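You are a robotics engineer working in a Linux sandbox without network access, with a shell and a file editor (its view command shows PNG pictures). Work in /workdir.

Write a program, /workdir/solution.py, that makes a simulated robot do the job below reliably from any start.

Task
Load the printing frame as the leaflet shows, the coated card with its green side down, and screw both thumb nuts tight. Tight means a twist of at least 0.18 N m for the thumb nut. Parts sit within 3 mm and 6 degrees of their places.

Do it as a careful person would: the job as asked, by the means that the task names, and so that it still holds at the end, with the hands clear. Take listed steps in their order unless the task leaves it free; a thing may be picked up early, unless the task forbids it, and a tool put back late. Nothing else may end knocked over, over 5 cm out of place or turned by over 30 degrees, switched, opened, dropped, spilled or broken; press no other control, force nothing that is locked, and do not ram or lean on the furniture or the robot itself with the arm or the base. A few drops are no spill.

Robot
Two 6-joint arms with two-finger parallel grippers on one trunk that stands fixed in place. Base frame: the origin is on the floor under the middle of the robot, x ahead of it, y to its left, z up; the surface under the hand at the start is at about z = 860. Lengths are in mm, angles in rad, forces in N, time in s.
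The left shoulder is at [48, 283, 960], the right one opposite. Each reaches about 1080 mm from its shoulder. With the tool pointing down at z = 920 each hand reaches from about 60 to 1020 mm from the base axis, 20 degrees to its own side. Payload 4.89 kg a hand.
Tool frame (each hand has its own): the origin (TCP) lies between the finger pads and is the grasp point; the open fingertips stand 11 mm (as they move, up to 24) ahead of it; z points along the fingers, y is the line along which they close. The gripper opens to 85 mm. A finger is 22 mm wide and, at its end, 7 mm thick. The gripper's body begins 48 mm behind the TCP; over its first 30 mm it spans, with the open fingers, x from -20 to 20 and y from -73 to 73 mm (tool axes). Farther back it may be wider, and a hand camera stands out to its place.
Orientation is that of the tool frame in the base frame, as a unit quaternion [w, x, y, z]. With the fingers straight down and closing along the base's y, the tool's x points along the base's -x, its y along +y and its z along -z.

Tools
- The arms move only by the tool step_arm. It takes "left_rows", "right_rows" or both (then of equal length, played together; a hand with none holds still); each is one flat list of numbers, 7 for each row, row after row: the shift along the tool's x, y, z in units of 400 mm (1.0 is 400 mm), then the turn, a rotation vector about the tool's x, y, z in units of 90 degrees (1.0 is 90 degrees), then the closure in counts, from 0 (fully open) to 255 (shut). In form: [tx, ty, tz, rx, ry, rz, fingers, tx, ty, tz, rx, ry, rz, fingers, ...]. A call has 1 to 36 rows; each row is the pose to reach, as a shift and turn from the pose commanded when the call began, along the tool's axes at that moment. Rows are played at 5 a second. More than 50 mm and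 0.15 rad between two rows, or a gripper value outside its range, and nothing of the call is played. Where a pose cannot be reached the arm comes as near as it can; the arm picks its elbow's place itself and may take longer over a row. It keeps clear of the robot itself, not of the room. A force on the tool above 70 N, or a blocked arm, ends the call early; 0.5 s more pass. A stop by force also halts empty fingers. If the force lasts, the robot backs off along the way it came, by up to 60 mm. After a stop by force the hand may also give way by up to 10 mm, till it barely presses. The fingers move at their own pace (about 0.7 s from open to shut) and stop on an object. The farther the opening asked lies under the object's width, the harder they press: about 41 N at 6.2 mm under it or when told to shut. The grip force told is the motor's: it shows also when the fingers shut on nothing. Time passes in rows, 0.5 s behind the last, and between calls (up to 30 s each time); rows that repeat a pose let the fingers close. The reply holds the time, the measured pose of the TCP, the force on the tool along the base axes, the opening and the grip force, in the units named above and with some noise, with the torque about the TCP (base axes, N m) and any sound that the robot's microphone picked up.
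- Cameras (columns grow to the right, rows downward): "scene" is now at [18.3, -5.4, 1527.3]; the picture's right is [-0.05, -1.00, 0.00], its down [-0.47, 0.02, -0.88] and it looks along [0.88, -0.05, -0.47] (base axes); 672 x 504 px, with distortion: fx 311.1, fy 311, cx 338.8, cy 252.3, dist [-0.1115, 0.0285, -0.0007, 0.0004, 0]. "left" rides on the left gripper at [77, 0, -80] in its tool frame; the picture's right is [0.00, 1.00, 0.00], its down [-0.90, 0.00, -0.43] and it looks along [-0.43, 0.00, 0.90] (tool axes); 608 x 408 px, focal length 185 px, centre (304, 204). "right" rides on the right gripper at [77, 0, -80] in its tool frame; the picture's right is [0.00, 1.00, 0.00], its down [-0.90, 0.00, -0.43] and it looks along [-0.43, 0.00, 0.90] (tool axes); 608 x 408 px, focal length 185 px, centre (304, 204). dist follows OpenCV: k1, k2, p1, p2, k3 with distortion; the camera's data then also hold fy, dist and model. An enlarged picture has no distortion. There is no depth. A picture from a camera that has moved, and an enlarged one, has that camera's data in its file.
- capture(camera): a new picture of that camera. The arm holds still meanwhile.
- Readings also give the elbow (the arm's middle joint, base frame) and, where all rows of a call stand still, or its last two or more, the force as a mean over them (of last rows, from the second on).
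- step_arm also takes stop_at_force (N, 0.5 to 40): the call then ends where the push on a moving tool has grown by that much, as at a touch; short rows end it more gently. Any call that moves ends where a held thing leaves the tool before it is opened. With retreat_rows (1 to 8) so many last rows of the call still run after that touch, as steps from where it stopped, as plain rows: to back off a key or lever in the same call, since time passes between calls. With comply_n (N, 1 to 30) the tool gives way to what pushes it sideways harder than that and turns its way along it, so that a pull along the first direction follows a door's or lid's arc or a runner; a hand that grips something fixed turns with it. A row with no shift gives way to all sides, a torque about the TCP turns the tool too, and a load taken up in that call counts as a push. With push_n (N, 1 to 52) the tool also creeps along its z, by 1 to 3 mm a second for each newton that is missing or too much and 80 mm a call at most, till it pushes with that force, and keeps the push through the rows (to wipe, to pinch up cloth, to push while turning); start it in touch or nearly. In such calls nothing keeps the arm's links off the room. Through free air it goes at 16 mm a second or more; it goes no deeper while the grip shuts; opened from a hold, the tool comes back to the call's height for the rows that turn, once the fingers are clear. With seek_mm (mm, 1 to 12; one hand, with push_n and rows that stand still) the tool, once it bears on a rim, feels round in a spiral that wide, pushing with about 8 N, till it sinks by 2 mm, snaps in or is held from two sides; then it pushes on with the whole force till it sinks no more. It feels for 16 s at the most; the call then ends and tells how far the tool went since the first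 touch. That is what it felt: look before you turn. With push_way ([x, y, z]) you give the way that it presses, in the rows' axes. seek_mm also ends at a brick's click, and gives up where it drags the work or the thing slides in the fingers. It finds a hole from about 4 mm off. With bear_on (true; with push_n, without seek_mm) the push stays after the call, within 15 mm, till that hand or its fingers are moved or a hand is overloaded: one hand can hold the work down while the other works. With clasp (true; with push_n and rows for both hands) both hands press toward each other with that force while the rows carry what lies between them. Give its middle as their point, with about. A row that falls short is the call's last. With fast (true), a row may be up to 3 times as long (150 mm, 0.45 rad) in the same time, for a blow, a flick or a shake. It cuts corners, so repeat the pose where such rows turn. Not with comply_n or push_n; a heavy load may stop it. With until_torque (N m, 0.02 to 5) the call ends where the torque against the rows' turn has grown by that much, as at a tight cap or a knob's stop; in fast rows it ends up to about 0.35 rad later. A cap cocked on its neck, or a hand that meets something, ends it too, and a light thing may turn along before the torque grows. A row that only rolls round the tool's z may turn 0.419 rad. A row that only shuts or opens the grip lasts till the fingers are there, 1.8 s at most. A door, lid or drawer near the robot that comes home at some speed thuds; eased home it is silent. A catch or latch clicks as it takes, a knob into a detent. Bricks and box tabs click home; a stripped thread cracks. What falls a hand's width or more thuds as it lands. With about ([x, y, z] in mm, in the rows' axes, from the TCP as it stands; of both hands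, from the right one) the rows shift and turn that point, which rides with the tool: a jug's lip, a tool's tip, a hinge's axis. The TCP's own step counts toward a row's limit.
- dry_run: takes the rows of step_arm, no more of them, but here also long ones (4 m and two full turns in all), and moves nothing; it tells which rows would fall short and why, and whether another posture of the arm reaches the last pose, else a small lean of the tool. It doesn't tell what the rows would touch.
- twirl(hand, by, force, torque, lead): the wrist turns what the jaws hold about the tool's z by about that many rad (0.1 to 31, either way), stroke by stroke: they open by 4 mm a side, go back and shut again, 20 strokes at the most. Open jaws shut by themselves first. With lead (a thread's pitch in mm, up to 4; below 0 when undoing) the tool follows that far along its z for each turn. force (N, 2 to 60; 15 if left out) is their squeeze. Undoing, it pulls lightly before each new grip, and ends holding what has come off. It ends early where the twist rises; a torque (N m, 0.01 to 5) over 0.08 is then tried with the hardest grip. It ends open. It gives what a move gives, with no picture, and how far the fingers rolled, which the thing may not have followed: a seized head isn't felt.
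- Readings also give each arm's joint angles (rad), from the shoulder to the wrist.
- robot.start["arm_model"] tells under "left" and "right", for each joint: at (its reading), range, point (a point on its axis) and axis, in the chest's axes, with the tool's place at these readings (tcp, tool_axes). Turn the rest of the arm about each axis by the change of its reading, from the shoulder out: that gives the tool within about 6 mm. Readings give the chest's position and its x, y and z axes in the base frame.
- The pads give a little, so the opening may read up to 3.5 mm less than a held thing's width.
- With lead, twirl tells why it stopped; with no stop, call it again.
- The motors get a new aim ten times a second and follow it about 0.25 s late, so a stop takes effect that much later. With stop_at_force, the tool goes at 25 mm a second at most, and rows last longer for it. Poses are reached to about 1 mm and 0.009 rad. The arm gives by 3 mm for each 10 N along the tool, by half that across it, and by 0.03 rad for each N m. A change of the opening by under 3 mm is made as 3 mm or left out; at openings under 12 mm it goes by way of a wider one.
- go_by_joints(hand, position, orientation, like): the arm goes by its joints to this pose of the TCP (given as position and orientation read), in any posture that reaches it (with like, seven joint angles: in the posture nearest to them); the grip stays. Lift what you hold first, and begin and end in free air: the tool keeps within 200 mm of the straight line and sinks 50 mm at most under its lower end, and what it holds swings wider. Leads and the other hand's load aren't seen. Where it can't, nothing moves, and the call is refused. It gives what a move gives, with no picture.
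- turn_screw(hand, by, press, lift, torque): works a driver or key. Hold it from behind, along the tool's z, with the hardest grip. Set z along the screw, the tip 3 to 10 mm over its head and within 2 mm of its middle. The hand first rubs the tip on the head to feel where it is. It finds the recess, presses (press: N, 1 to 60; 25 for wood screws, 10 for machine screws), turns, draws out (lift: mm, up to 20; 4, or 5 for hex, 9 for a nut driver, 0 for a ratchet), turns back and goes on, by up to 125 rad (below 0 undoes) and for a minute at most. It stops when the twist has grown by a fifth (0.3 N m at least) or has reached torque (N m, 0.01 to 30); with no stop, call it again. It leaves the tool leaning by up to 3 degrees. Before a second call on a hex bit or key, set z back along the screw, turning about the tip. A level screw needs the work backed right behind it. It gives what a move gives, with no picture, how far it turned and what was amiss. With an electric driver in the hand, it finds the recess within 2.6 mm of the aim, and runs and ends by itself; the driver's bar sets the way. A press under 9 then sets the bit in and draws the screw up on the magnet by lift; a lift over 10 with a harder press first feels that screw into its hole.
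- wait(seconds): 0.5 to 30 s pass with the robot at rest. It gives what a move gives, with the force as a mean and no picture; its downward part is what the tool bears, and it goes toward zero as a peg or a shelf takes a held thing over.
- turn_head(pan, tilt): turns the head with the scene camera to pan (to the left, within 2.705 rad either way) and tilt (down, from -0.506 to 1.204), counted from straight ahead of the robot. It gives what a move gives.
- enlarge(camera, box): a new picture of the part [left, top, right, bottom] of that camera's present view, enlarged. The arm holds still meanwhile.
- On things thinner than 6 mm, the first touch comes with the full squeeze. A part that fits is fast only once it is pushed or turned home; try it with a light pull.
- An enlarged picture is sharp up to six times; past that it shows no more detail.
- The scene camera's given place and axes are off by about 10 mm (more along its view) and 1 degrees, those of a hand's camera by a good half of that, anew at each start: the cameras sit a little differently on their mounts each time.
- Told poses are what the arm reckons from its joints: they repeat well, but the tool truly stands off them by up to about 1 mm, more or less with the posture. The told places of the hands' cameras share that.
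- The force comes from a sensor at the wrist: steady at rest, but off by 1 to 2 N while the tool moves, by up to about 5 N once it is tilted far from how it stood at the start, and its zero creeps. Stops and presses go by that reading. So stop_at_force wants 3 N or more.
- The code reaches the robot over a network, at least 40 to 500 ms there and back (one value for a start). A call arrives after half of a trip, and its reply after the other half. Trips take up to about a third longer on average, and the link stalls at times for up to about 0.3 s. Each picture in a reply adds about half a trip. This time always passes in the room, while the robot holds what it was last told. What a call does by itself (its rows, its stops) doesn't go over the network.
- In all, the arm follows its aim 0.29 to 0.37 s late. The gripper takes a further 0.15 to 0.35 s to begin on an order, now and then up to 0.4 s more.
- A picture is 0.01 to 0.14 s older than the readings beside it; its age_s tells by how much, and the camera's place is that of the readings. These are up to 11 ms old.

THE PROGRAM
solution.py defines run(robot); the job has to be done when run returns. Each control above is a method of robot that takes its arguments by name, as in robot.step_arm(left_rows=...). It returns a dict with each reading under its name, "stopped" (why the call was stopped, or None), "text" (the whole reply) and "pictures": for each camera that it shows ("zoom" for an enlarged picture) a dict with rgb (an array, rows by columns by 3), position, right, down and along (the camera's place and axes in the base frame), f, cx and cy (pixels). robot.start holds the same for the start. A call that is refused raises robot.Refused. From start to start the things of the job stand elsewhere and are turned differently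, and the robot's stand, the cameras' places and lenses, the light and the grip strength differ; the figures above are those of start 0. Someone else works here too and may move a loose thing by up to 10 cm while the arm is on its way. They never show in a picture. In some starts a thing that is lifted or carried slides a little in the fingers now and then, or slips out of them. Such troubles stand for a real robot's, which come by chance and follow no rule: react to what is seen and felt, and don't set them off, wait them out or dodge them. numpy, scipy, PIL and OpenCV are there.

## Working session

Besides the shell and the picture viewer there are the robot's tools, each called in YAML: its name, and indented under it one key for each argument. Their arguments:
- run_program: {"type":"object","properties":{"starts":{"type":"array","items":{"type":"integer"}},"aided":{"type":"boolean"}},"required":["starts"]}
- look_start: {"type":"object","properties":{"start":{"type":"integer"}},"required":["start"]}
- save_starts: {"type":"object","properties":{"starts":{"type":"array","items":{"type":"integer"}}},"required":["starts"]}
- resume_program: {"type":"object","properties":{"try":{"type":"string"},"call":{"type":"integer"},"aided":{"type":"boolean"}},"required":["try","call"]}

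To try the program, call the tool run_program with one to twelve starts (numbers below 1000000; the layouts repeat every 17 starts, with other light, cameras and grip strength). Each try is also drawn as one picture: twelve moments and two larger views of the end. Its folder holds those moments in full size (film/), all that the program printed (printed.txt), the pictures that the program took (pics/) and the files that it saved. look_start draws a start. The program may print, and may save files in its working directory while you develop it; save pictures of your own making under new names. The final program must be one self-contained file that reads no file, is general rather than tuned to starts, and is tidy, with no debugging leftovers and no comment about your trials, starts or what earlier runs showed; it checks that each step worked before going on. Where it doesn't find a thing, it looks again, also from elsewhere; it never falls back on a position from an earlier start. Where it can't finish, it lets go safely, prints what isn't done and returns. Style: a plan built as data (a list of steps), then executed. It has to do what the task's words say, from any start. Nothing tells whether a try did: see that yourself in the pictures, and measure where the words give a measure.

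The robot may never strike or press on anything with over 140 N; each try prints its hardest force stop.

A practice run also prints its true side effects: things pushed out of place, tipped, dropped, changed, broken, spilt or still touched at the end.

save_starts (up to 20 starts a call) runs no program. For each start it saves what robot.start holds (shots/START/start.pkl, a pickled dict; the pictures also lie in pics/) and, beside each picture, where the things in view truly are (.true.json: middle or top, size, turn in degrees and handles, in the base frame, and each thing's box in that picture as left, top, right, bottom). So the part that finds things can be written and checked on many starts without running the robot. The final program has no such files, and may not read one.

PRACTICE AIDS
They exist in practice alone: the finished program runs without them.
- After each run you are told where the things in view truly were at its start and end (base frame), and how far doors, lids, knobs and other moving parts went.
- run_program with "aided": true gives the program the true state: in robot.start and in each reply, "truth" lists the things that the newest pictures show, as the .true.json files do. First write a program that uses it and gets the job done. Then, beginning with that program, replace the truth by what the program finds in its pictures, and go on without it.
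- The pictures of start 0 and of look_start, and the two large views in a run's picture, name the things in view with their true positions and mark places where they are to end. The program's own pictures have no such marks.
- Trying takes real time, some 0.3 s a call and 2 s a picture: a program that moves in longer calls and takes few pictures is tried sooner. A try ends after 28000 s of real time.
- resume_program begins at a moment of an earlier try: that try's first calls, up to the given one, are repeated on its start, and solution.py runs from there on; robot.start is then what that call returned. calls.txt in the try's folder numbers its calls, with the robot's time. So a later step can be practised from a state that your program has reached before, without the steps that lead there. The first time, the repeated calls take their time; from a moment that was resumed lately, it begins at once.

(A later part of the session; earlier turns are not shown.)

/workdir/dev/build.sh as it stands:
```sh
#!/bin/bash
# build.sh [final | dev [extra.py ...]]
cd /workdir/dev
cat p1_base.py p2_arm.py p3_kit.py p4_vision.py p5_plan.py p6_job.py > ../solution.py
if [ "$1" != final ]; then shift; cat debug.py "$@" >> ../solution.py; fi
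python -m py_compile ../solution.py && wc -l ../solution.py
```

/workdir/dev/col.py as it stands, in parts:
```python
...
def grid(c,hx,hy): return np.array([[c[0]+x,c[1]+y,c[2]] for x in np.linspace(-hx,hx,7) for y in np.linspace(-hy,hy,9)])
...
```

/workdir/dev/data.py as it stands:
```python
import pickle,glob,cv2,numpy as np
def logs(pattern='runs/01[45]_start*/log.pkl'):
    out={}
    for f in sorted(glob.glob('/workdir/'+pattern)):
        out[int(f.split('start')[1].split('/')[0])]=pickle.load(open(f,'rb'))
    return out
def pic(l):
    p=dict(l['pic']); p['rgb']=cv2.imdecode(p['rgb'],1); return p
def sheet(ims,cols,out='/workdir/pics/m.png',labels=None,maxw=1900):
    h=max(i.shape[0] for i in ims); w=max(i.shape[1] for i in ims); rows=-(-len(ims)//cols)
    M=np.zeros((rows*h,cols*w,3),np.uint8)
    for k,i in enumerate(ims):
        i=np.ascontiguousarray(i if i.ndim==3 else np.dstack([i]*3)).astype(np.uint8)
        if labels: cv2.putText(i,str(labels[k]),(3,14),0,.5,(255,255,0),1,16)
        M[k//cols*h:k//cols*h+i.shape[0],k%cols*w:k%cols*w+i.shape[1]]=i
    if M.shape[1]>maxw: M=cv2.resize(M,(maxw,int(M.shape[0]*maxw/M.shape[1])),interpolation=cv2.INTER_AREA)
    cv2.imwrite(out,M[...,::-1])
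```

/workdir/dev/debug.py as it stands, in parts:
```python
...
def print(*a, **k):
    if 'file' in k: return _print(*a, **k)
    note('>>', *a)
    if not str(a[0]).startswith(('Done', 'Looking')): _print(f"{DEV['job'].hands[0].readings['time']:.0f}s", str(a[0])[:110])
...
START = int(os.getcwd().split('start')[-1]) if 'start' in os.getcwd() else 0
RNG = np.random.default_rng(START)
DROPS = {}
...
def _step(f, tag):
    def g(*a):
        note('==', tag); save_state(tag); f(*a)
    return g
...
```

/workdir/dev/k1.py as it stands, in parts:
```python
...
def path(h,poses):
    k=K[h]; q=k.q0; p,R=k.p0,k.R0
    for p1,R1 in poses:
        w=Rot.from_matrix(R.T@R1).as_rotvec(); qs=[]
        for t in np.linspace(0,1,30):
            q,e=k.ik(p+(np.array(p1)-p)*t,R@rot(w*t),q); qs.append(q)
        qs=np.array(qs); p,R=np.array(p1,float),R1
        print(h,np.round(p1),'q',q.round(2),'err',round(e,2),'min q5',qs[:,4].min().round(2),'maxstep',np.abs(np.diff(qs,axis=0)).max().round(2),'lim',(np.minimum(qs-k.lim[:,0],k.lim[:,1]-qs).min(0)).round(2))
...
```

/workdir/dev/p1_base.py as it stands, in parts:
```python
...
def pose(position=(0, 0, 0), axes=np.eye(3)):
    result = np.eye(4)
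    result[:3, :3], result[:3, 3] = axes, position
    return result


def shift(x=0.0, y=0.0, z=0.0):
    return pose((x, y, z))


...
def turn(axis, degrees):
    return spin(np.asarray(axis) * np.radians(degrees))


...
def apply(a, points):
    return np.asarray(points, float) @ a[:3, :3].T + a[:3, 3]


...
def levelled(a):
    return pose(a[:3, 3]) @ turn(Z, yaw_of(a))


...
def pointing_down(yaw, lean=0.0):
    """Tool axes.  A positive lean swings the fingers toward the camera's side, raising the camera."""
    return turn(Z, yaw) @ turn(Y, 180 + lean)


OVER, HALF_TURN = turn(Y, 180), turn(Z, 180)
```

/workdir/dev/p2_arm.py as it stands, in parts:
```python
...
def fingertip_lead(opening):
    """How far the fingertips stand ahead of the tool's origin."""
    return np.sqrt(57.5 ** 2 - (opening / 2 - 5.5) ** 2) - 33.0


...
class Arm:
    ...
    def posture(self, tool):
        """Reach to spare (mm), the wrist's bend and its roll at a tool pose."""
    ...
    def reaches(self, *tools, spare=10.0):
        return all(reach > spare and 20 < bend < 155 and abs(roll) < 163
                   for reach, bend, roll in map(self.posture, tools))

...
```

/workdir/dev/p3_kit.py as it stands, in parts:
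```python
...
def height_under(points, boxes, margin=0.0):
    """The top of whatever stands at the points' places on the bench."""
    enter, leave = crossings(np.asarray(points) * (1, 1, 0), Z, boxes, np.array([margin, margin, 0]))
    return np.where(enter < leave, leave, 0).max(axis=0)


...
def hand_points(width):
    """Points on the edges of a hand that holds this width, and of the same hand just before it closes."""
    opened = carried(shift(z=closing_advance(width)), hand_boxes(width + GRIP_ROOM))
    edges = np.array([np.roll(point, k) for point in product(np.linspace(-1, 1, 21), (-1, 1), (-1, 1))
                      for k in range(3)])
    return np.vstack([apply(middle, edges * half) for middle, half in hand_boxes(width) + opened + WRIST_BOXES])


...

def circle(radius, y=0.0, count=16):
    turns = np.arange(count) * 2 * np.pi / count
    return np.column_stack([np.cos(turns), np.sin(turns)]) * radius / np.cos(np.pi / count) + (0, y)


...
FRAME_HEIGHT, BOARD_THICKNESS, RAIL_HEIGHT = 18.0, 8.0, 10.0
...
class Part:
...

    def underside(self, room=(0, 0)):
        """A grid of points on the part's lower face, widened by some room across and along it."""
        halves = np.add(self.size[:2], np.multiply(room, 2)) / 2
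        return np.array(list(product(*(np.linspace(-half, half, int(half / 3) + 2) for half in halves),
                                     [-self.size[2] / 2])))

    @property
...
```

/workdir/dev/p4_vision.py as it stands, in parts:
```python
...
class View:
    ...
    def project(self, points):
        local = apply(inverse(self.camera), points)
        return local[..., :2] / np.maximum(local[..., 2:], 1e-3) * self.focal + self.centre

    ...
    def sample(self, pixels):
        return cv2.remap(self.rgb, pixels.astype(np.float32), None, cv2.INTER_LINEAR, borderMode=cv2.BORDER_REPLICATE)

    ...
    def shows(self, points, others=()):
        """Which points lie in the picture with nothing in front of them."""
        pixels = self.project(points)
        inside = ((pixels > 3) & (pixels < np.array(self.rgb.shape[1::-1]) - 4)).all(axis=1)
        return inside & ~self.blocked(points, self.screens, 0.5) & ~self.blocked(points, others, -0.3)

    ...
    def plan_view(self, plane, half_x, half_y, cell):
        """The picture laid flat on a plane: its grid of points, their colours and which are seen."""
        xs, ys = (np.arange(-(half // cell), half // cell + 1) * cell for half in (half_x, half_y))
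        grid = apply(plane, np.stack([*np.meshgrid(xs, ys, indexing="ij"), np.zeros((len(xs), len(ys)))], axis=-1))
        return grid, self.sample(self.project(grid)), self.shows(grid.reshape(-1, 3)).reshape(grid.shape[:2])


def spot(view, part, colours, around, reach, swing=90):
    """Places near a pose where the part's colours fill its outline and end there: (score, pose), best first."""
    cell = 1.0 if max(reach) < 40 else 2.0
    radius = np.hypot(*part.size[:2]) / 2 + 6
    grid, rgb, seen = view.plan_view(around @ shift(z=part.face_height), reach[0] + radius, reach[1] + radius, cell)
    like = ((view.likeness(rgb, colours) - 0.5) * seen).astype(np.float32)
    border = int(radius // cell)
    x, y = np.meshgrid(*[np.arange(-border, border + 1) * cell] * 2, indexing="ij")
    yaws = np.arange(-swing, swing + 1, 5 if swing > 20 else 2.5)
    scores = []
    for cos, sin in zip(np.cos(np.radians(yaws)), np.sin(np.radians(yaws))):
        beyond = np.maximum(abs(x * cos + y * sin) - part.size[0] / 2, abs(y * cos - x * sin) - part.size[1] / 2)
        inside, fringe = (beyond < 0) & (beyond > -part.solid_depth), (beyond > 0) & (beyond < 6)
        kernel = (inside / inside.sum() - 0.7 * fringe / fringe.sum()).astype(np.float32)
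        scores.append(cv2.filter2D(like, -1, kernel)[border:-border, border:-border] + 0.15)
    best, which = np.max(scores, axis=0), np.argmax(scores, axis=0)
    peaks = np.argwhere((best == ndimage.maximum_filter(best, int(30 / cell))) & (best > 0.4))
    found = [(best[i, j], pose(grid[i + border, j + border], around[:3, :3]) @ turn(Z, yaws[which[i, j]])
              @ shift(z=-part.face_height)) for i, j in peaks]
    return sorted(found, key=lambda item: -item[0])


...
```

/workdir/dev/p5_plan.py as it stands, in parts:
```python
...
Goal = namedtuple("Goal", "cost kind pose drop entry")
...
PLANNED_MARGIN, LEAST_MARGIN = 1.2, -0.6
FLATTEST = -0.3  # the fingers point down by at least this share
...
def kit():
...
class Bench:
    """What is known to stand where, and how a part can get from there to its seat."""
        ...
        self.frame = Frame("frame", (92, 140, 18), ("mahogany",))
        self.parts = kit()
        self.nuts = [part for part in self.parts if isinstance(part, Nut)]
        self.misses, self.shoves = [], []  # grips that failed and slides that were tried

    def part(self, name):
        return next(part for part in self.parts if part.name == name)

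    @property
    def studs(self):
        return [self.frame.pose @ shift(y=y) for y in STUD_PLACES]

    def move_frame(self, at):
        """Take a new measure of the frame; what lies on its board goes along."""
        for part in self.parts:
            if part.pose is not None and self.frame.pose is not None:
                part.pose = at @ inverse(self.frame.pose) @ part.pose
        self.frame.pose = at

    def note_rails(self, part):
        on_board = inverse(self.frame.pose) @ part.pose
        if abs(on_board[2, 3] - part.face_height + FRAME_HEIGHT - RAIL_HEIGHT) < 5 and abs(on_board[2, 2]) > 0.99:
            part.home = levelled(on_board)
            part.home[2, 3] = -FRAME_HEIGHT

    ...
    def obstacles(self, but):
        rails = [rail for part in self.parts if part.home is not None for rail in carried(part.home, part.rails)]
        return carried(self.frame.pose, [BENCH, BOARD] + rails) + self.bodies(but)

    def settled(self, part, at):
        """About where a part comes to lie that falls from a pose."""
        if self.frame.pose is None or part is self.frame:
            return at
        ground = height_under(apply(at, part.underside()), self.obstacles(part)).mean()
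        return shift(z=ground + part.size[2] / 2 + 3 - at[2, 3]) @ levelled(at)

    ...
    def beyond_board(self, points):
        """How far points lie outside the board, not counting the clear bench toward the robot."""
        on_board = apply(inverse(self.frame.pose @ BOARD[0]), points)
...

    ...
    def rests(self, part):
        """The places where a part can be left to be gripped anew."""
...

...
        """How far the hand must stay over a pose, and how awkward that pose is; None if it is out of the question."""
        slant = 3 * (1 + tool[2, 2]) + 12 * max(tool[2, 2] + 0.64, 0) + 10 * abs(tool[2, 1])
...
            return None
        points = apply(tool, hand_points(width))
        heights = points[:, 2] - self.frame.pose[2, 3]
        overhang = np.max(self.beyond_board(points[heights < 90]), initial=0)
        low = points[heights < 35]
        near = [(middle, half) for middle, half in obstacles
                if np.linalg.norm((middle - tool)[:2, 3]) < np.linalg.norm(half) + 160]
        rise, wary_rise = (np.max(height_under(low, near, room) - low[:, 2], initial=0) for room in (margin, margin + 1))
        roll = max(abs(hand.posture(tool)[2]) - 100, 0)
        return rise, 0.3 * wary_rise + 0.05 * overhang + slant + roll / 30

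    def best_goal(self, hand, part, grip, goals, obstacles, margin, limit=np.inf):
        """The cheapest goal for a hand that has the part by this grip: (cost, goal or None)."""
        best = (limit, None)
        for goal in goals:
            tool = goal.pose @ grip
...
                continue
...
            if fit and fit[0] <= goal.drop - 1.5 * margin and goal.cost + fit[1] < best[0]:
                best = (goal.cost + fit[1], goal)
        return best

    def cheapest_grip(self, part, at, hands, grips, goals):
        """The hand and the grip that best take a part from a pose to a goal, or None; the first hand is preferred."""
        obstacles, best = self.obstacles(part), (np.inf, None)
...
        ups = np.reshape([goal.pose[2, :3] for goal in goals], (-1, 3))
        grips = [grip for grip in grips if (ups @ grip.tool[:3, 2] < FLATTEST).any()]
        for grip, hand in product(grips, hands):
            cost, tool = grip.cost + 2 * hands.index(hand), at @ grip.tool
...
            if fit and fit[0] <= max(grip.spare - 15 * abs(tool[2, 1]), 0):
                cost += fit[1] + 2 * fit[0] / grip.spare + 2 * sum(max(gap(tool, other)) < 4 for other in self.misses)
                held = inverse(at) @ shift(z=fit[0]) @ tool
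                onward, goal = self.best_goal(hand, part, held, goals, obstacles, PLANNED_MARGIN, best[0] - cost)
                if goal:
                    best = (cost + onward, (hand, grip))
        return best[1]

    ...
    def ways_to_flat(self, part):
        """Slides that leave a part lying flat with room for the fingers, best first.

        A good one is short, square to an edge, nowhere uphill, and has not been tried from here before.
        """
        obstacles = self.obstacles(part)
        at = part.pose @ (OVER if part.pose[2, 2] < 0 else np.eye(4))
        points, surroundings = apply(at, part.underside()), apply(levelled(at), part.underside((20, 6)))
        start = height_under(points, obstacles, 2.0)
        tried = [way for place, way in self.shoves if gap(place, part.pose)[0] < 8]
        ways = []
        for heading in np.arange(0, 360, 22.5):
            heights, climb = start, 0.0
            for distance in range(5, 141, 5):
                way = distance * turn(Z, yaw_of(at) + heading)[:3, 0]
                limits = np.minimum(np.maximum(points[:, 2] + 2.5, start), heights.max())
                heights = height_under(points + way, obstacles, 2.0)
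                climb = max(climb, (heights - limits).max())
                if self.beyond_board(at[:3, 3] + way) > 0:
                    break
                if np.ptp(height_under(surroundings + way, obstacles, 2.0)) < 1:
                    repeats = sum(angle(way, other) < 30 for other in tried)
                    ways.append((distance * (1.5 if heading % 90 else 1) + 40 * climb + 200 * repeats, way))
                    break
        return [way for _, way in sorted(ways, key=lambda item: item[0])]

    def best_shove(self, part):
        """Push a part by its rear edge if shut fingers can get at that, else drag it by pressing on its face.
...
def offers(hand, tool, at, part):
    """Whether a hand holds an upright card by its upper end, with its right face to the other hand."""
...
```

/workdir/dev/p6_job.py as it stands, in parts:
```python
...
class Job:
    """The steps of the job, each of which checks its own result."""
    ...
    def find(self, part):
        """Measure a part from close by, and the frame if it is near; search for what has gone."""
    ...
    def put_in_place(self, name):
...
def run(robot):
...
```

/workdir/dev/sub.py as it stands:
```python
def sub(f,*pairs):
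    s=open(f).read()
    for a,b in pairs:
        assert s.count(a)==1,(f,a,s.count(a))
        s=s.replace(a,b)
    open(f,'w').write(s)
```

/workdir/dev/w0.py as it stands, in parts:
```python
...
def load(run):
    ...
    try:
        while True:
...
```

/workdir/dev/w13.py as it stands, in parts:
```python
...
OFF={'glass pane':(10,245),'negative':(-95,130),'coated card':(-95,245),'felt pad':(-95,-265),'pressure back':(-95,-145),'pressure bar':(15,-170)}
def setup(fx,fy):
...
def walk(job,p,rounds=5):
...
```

```bash
cd /workdir/dev; python - <<'E'
from sub import sub
s=open('p5_plan.py').read()
a=s.index('    def fit_hand('); b=s.index('    def cheapest_grip(')
s=s[:a]+'''    def fit_hand(self, hand, tool, width, obstacles, margin, limit=np.inf):
        """How far the hand must stay over a pose, and how awkward that pose is; None if it is out of the question."""
        slant = 3 * (1 + tool[2, 2]) + 12 * max(tool[2, 2] + 0.64, 0) + 10 * abs(tool[2, 1])
        if tool[2, 2] > FLATTEST or slant >= limit or not hand.reaches(tool, shift(z=20) @ tool, spare=6 + 5 * margin):
            return None
        points = apply(tool, hand_points(width))
        heights = points[:, 2] - self.frame.pose[2, 3]
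        overhang = np.max(self.beyond_board(points[heights < 90]), initial=0)
        low = points[heights < 35]
        near = [(middle, half) for middle, half in obstacles
                if np.linalg.norm((middle - tool)[:2, 3]) < np.linalg.norm(half) + 160]
        rise, wary_rise = (np.max(height_under(low, near, room) - low[:, 2], initial=0) for room in (margin, margin + 1))
        roll = max(abs(hand.posture(tool)[2]) - 100, 0)
        return rise, 0.3 * wary_rise + 0.05 * overhang + slant + roll / 30

    def best_goal(self, hand, part, grip, goals, obstacles, margin, limit=np.inf):
        """The cheapest goal for a hand that has the part by this grip: (cost, goal or None)."""
        best = (limit, None)
        for goal in goals:
            tool = goal.pose @ grip
            if goal.kind == "other hand" and not offers(hand, tool, goal.pose, part):
                continue
            fit = self.fit_hand(hand, tool, part.size[0], obstacles, margin, best[0] - goal.cost)
            if fit and fit[0] <= goal.drop - 1.5 * margin and goal.cost + fit[1] < best[0]:
                best = (goal.cost + fit[1], goal)
        return best

'''+s[b:]
open('p5_plan.py','w').write(s)
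sub('p5_plan.py',
("""            fit = cost < best[0] and self.fit_hand(hand, tool, part.size[0], obstacles, PLANNED_MARGIN)
""","""            fit = self.fit_hand(hand, tool, part.size[0], obstacles, PLANNED_MARGIN, best[0] - cost - least)
"""),
("obstacles, best = self.obstacles(part), (np.inf, None)\n        ups","obstacles, best = self.obstacles(part), (np.inf, None)\n        least = min((goal.cost for goal in goals), default=0)\n        ups"))
E
cat > /tmp/t.py <<'E'
import sys; sys.path.insert(0,'/workdir/dev')
from w13 import *
job,b=setup(825,30)
for n in OFF: p=b.part(n); p.pose=b.frame.pose@shift(z=p.seat)
nut=b.nuts[0]; nut.pose=shift(691,-150,867.5+4.75)@OVER
h=job.hands[1]; ob=b.obstacles(nut); rests=b.rests(nut)
for lean in (-120,-130,-140):
  for off in (-7,7):
    best=None
    for yaw in range(0,360,15):
        g=pointing_down(yaw,lean)@shift(off,0,5.5-fingertip_lead(26)); f=b.fit_hand(h,nut.pose@g,26,ob,1.2)
        if f and (best is None or f[1]<best[0][1]): best=(f,yaw,b.best_goal(h,nut,g,rests,ob,1.2)[0])
    print(lean,off,best)
import cProfile,pstats
cProfile.run('print(walk(job,nut))','/tmp/prof'); pstats.Stats('/tmp/prof').sort_stats('cumtime').print_stats(12)
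E
python /tmp/t.py 2>&1 | cut -c1-150 | grep -v '^$'
```

```text
-120 -7 ((np.float64(13.588456400619862), np.float64(7.828663084968065)), 225, np.float64(20.401923788646688))
-120 7 ((np.float64(1.464100747637758), np.float64(3.7692302212913247)), 285, np.float64(20.63086544464102))
-130 -7 ((np.float64(12.803759284682087), np.float64(5.279153893866353)), 300, np.float64(20.70186667064307))
-130 7 ((np.float64(1.8495087582517726), np.float64(1.6264897984159146)), 285, inf)
-140 -7 ((np.float64(11.033420544012074), np.float64(4.011892833846688)), 0, np.float64(21.071637170940384))
-140 7 ((np.float64(2.0343940084004544), np.float64(1.312184873163202)), 0, inf)
l[9.1 lean 60/30] rest[710.  30.] 77s > l[1.5 lean 40/50] seat 2s
Tue Dec 29 07:19:53 2026    /tmp/prof
         3401393 function calls (3401391 primitive calls) in 78.968 seconds
   Ordered by: cumulative time
   List reduced from 188 to 12 due to restriction <12>
   ncalls  tottime  percall  cumtime  percall filename:lineno(function)
        1    0.000    0.000   78.971   78.971 {built-in method builtins.exec}
        1    0.000    0.000   78.971   78.971 <string>:1(<module>)
        1    0.000    0.000   78.971   78.971 /workdir/dev/w13.py:10(walk)
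        2    0.019    0.010   78.491   39.246 <string>:190(best_grip)
    42674    1.352    0.000   78.228    0.002 <string>:146(fit_hand)
        3    0.178    0.059   78.156   26.052 <string>:173(cheapest_grip)
     8310    2.058    0.000   71.085    0.009 <string>:157(<genexpr>)
     5546    1.543    0.000   68.764    0.012 <string>:27(height_under)
     5546   31.028    0.006   66.951    0.012 <string>:18(crossings)
      240    0.112    0.000   38.714    0.161 <string>:161(best_goal)
    70632   35.972    0.001   35.972    0.001 {method 'reduce' of 'numpy.ufunc' objects}
    11092    0.088    0.000   18.161    0.002 {method 'max' of 'numpy.ndarray' objects}
```

```bash
cd /workdir/dev; cat > w8.py <<'E'
from w0 import *
class R: start=pickle.load(open('/workdir/shots/0/start.pkl','rb'))
def job_at(run,n):
    job=Job(R); b=job.bench
    L=load(run); k=min(x for x in L if x>=n); first=next(L[k] for k in sorted(L) if all(p is not None for p in L[k]['poses'].values()))
    for src in (first,L[k]):
        for p in b.parts+[b.frame]: p.pose=src['poses'][p.name]
        if src is first:
            for p in b.parts:
                if type(p) is Part: b.note_rails(p)
    return job,b
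def sh(b,p):
    t=time.time()
    try: h,s,e,pr=b.best_shove(p); print('  ',h.name,s[:3,3],s[:3,2],(e-s)[:3,3],pr,round(time.time()-t,1))
    except Trouble as e: print('  ',e)
if __name__=='__main__':
    job,b=job_at('027_start1016',101); p=b.part('negative'); print(p.pose[:3,3])
    for _ in range(4): sh(b,p)
    job,b=job_at('020_start6',62); p=b.part('coated card')
    for at in (shift(653,133,868)@turn(Y,-13)@OVER, shift(632,133,861.5)@OVER, shift(765,30,878)@turn(Y,-22), shift(825,140,878)@turn(X,-14)):
        p.pose=at; print(at[:3,3]); sh(b,p); sh(b,p)
E
python w8.py
```

```text
[812.74  52.1  878.51]
   left [815.93  55.06 905.76] [ 0.19  0.18 -0.97] [72.5  67.42  0.  ] True 5.0
   left [815.93  55.06 905.76] [ 0.19  0.18 -0.97] [72.5  67.42  0.  ] True 4.7
   left [815.93  55.06 905.76] [ 0.19  0.18 -0.97] [72.5  67.42  0.  ] True 5.2
   left [815.93  55.06 905.76] [ 0.19  0.18 -0.97] [72.5  67.42  0.  ] True 4.9
[653. 133. 868.]
   left [693.59 136.75 894.02] [-0.26  0.   -0.97] [-55.   0.   0.] False 2.2
   left [689.6   84.94 894.02] [-0.18 -0.18 -0.97] [-49.5  49.5   0. ] False 1.3
[632.  133.  861.5]
   left [632.   128.65 889.26] [-0.   -0.26 -0.97] [-24.   0.   0.] True 3.3
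   left [628.92 129.92 889.26] [-0.18 -0.18 -0.97] [-24.04  24.04   0.  ] True 3.7
[765.  30. 878.]
   left [808.4   21.9  908.14] [-0.   -0.26 -0.97] [-45.   0.   0.] False 1.3
   left [800.05 -16.56 908.8 ] [-0.18 -0.18 -0.97] [-42.43  42.43   0.  ] False 1.4
[825. 140. 878.]
   left [829.35 140.   905.76] [ 0.26  0.   -0.97] [ 0. 19.  0.] True 3.1
   left [781.19  97.97 908.8 ] [-0.18  0.18 -0.97] [24.75 24.75  0.  ] False 1.3
```

```bash
cd /workdir/dev; python - <<'E'
from sub import sub
sub('p5_plan.py',
("""        points, surroundings = apply(at, part.underside()), apply(levelled(at), part.underside((20, 6)))
""","""        half_x, half_y = np.array(part.size[:2]) / 2
        points, support = apply(at, part.underside()), apply(levelled(at), grid(half_x / 2, half_y / 2))
        room = apply(levelled(at), np.vstack([grid(half_x + 4, half_y + 4), grid(half_x + 20, 20)]))
"""),
("range(5, 141, 5)","range(5, 181, 5)"),
("""                if np.ptp(height_under(surroundings + way, obstacles, 2.0)) < 1:
""","""                if height_under(room + way, obstacles, 2.0).max() < height_under(support + way, obstacles).min() + 1:
"""))
sub('p3_kit.py',
("""    def underside(self, room=(0, 0)):
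        \"\"\"A grid of points on the part's lower face, widened by some room across and along it.\"\"\"
        halves = np.add(self.size[:2], np.multiply(room, 2)) / 2
        return np.array(list(product(*(np.linspace(-half, half, int(half / 3) + 2) for half in halves),
                                     [-self.size[2] / 2])))
""","""    @property
    def underside(self):
        return grid(self.size[0] / 2, self.size[1] / 2) - self.size[2] / 2 * Z
"""),
("""def circle(radius""","""def grid(half_x, half_y):
    return np.array(list(product(*(np.linspace(-half, half, int(half / 3) + 2) for half in (half_x, half_y)), [0])))


def circle(radius"""))
s=open('p5_plan.py').read().replace('part.underside()','part.underside'); open('p5_plan.py','w').write(s)
s=open('p4_vision.py').read()
s=s.replace("        grid = apply(plane,","        points = apply(plane,").replace("return grid, self.sample(self.project(grid)), self.shows(grid.reshape(-1, 3)).reshape(grid.shape[:2])","return points, self.sample(self.project(points)), self.shows(points.reshape(-1, 3)).reshape(points.shape[:2])").replace("    grid, rgb, seen = view","    points, rgb, seen = view").replace("pose(grid[i + border","pose(points[i + border")
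open('p4_vision.py','w').write(s)
E
grep -n "grid" p4_vision.py; python w8.py
```

```text
77:        """The picture laid flat on a plane: its grid of points, their colours and which are seen."""
79:        points = apply(plane, np.stack([*np.meshgrid(xs, ys, indexing="ij"), np.zeros((len(xs), len(ys)))], axis=-1))
90:    x, y = np.meshgrid(*[np.arange(-border, border + 1) * cell] * 2, indexing="ij")
[812.74  52.1  878.51]
   left [838.8  106.17 904.35] [ 0.45 -0.21 -0.87] [-43.68 -95.48   0.  ] False 3.6
   left [838.8  106.17 904.35] [ 0.45 -0.21 -0.87] [-43.68 -95.48   0.  ] False 3.4
   left [815.93  55.06 905.76] [ 0.19  0.18 -0.97] [61.51 57.2   0.  ] True 5.0
   left [867.06  71.72 908.43] [ 0.09 -0.24 -0.97] [-60.92 -22.68   0.  ] False 2.0
[653. 133. 868.]
   left [693.59 136.75 894.02] [-0.26  0.   -0.97] [-55.   0.   0.] False 2.5
   left [689.6   84.94 894.02] [-0.18 -0.18 -0.97] [-49.5  49.5   0. ] False 1.6
[632.  133.  861.5]
   left [632.   128.65 889.26] [-0.   -0.26 -0.97] [-24.   0.   0.] True 3.6
   left [628.92 129.92 889.26] [-0.18 -0.18 -0.97] [-24.04  24.04   0.  ] True 4.9
[765.  30. 878.]
   left [808.4   21.9  908.14] [-0.   -0.26 -0.97] [-45.   0.   0.] False 1.8
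   left [800.05 -16.56 908.8 ] [-0.18 -0.18 -0.97] [-42.43  42.43   0.  ] False 1.9
[825. 140. 878.]
   left [829.35 140.   905.76] [ 0.26  0.   -0.97] [ 0. 19.  0.] True 2.9
   left [781.19  97.97 908.8 ] [-0.18  0.18 -0.97] [21.21 21.21  0.  ] False 1.4
```

```bash
cd /workdir/dev; cat > x_mix.py <<'E'

LIMIT = 1500
if 1000 <= START < 2000:
    DROPS.update({p.name: 1 for p in kit()})
    PLAN = [s for s in PLAN if not s[0].startswith(('run the', 'tighten', 'set the'))]
    LIMIT = 1200
elif START >= 2000:
    def flip(j, name):
        b = j.bench; nut = b.part(name); seats, seated = Bench.seats, Bench.is_seated
        j.find(nut)
        while True:
            at = b.frame.pose @ shift(*RNG.uniform((-140, -250), (-70, 60)), -FRAME_HEIGHT)
            if height_under(at[:3, 3], b.obstacles(nut), 40)[0] < at[2, 3] + 1: break
        Bench.seats = lambda s, p: [Goal(0, 'rest', at @ shift(z=4.75) @ OVER @ turn(Z, y), 4.5, 0) for y in range(0, 360, 15)]
        Bench.is_seated = lambda s, p: p.pose[2, 2] < -0.9
        try: j.put_in_place(name)
        finally: Bench.seats, Bench.is_seated = seats, seated
    def drops(j): DROPS.update({'second nut': 4})
    PLAN = [PLAN[0], ('flip first', _step(flip, 'flip first'), 'first nut'), PLAN[7], ('drops', drops), PLAN[9], PLAN[-1]]
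    LIMIT = 1000
E
./build.sh dev x_mix.py; python -m pyflakes p1_base.py 2>/dev/null | head -3; python - <<'E'
for s in (18,19,25,27,30,28,1005,1004,1016,2006,2009,2014): print(s,s%17,end='; ')
E
```

```text
1660 ../solution.py
18 1; 19 2; 25 8; 27 10; 30 13; 28 11; 1005 2; 1004 1; 1016 13; 2006 0; 2009 3; 2014 8; 
```

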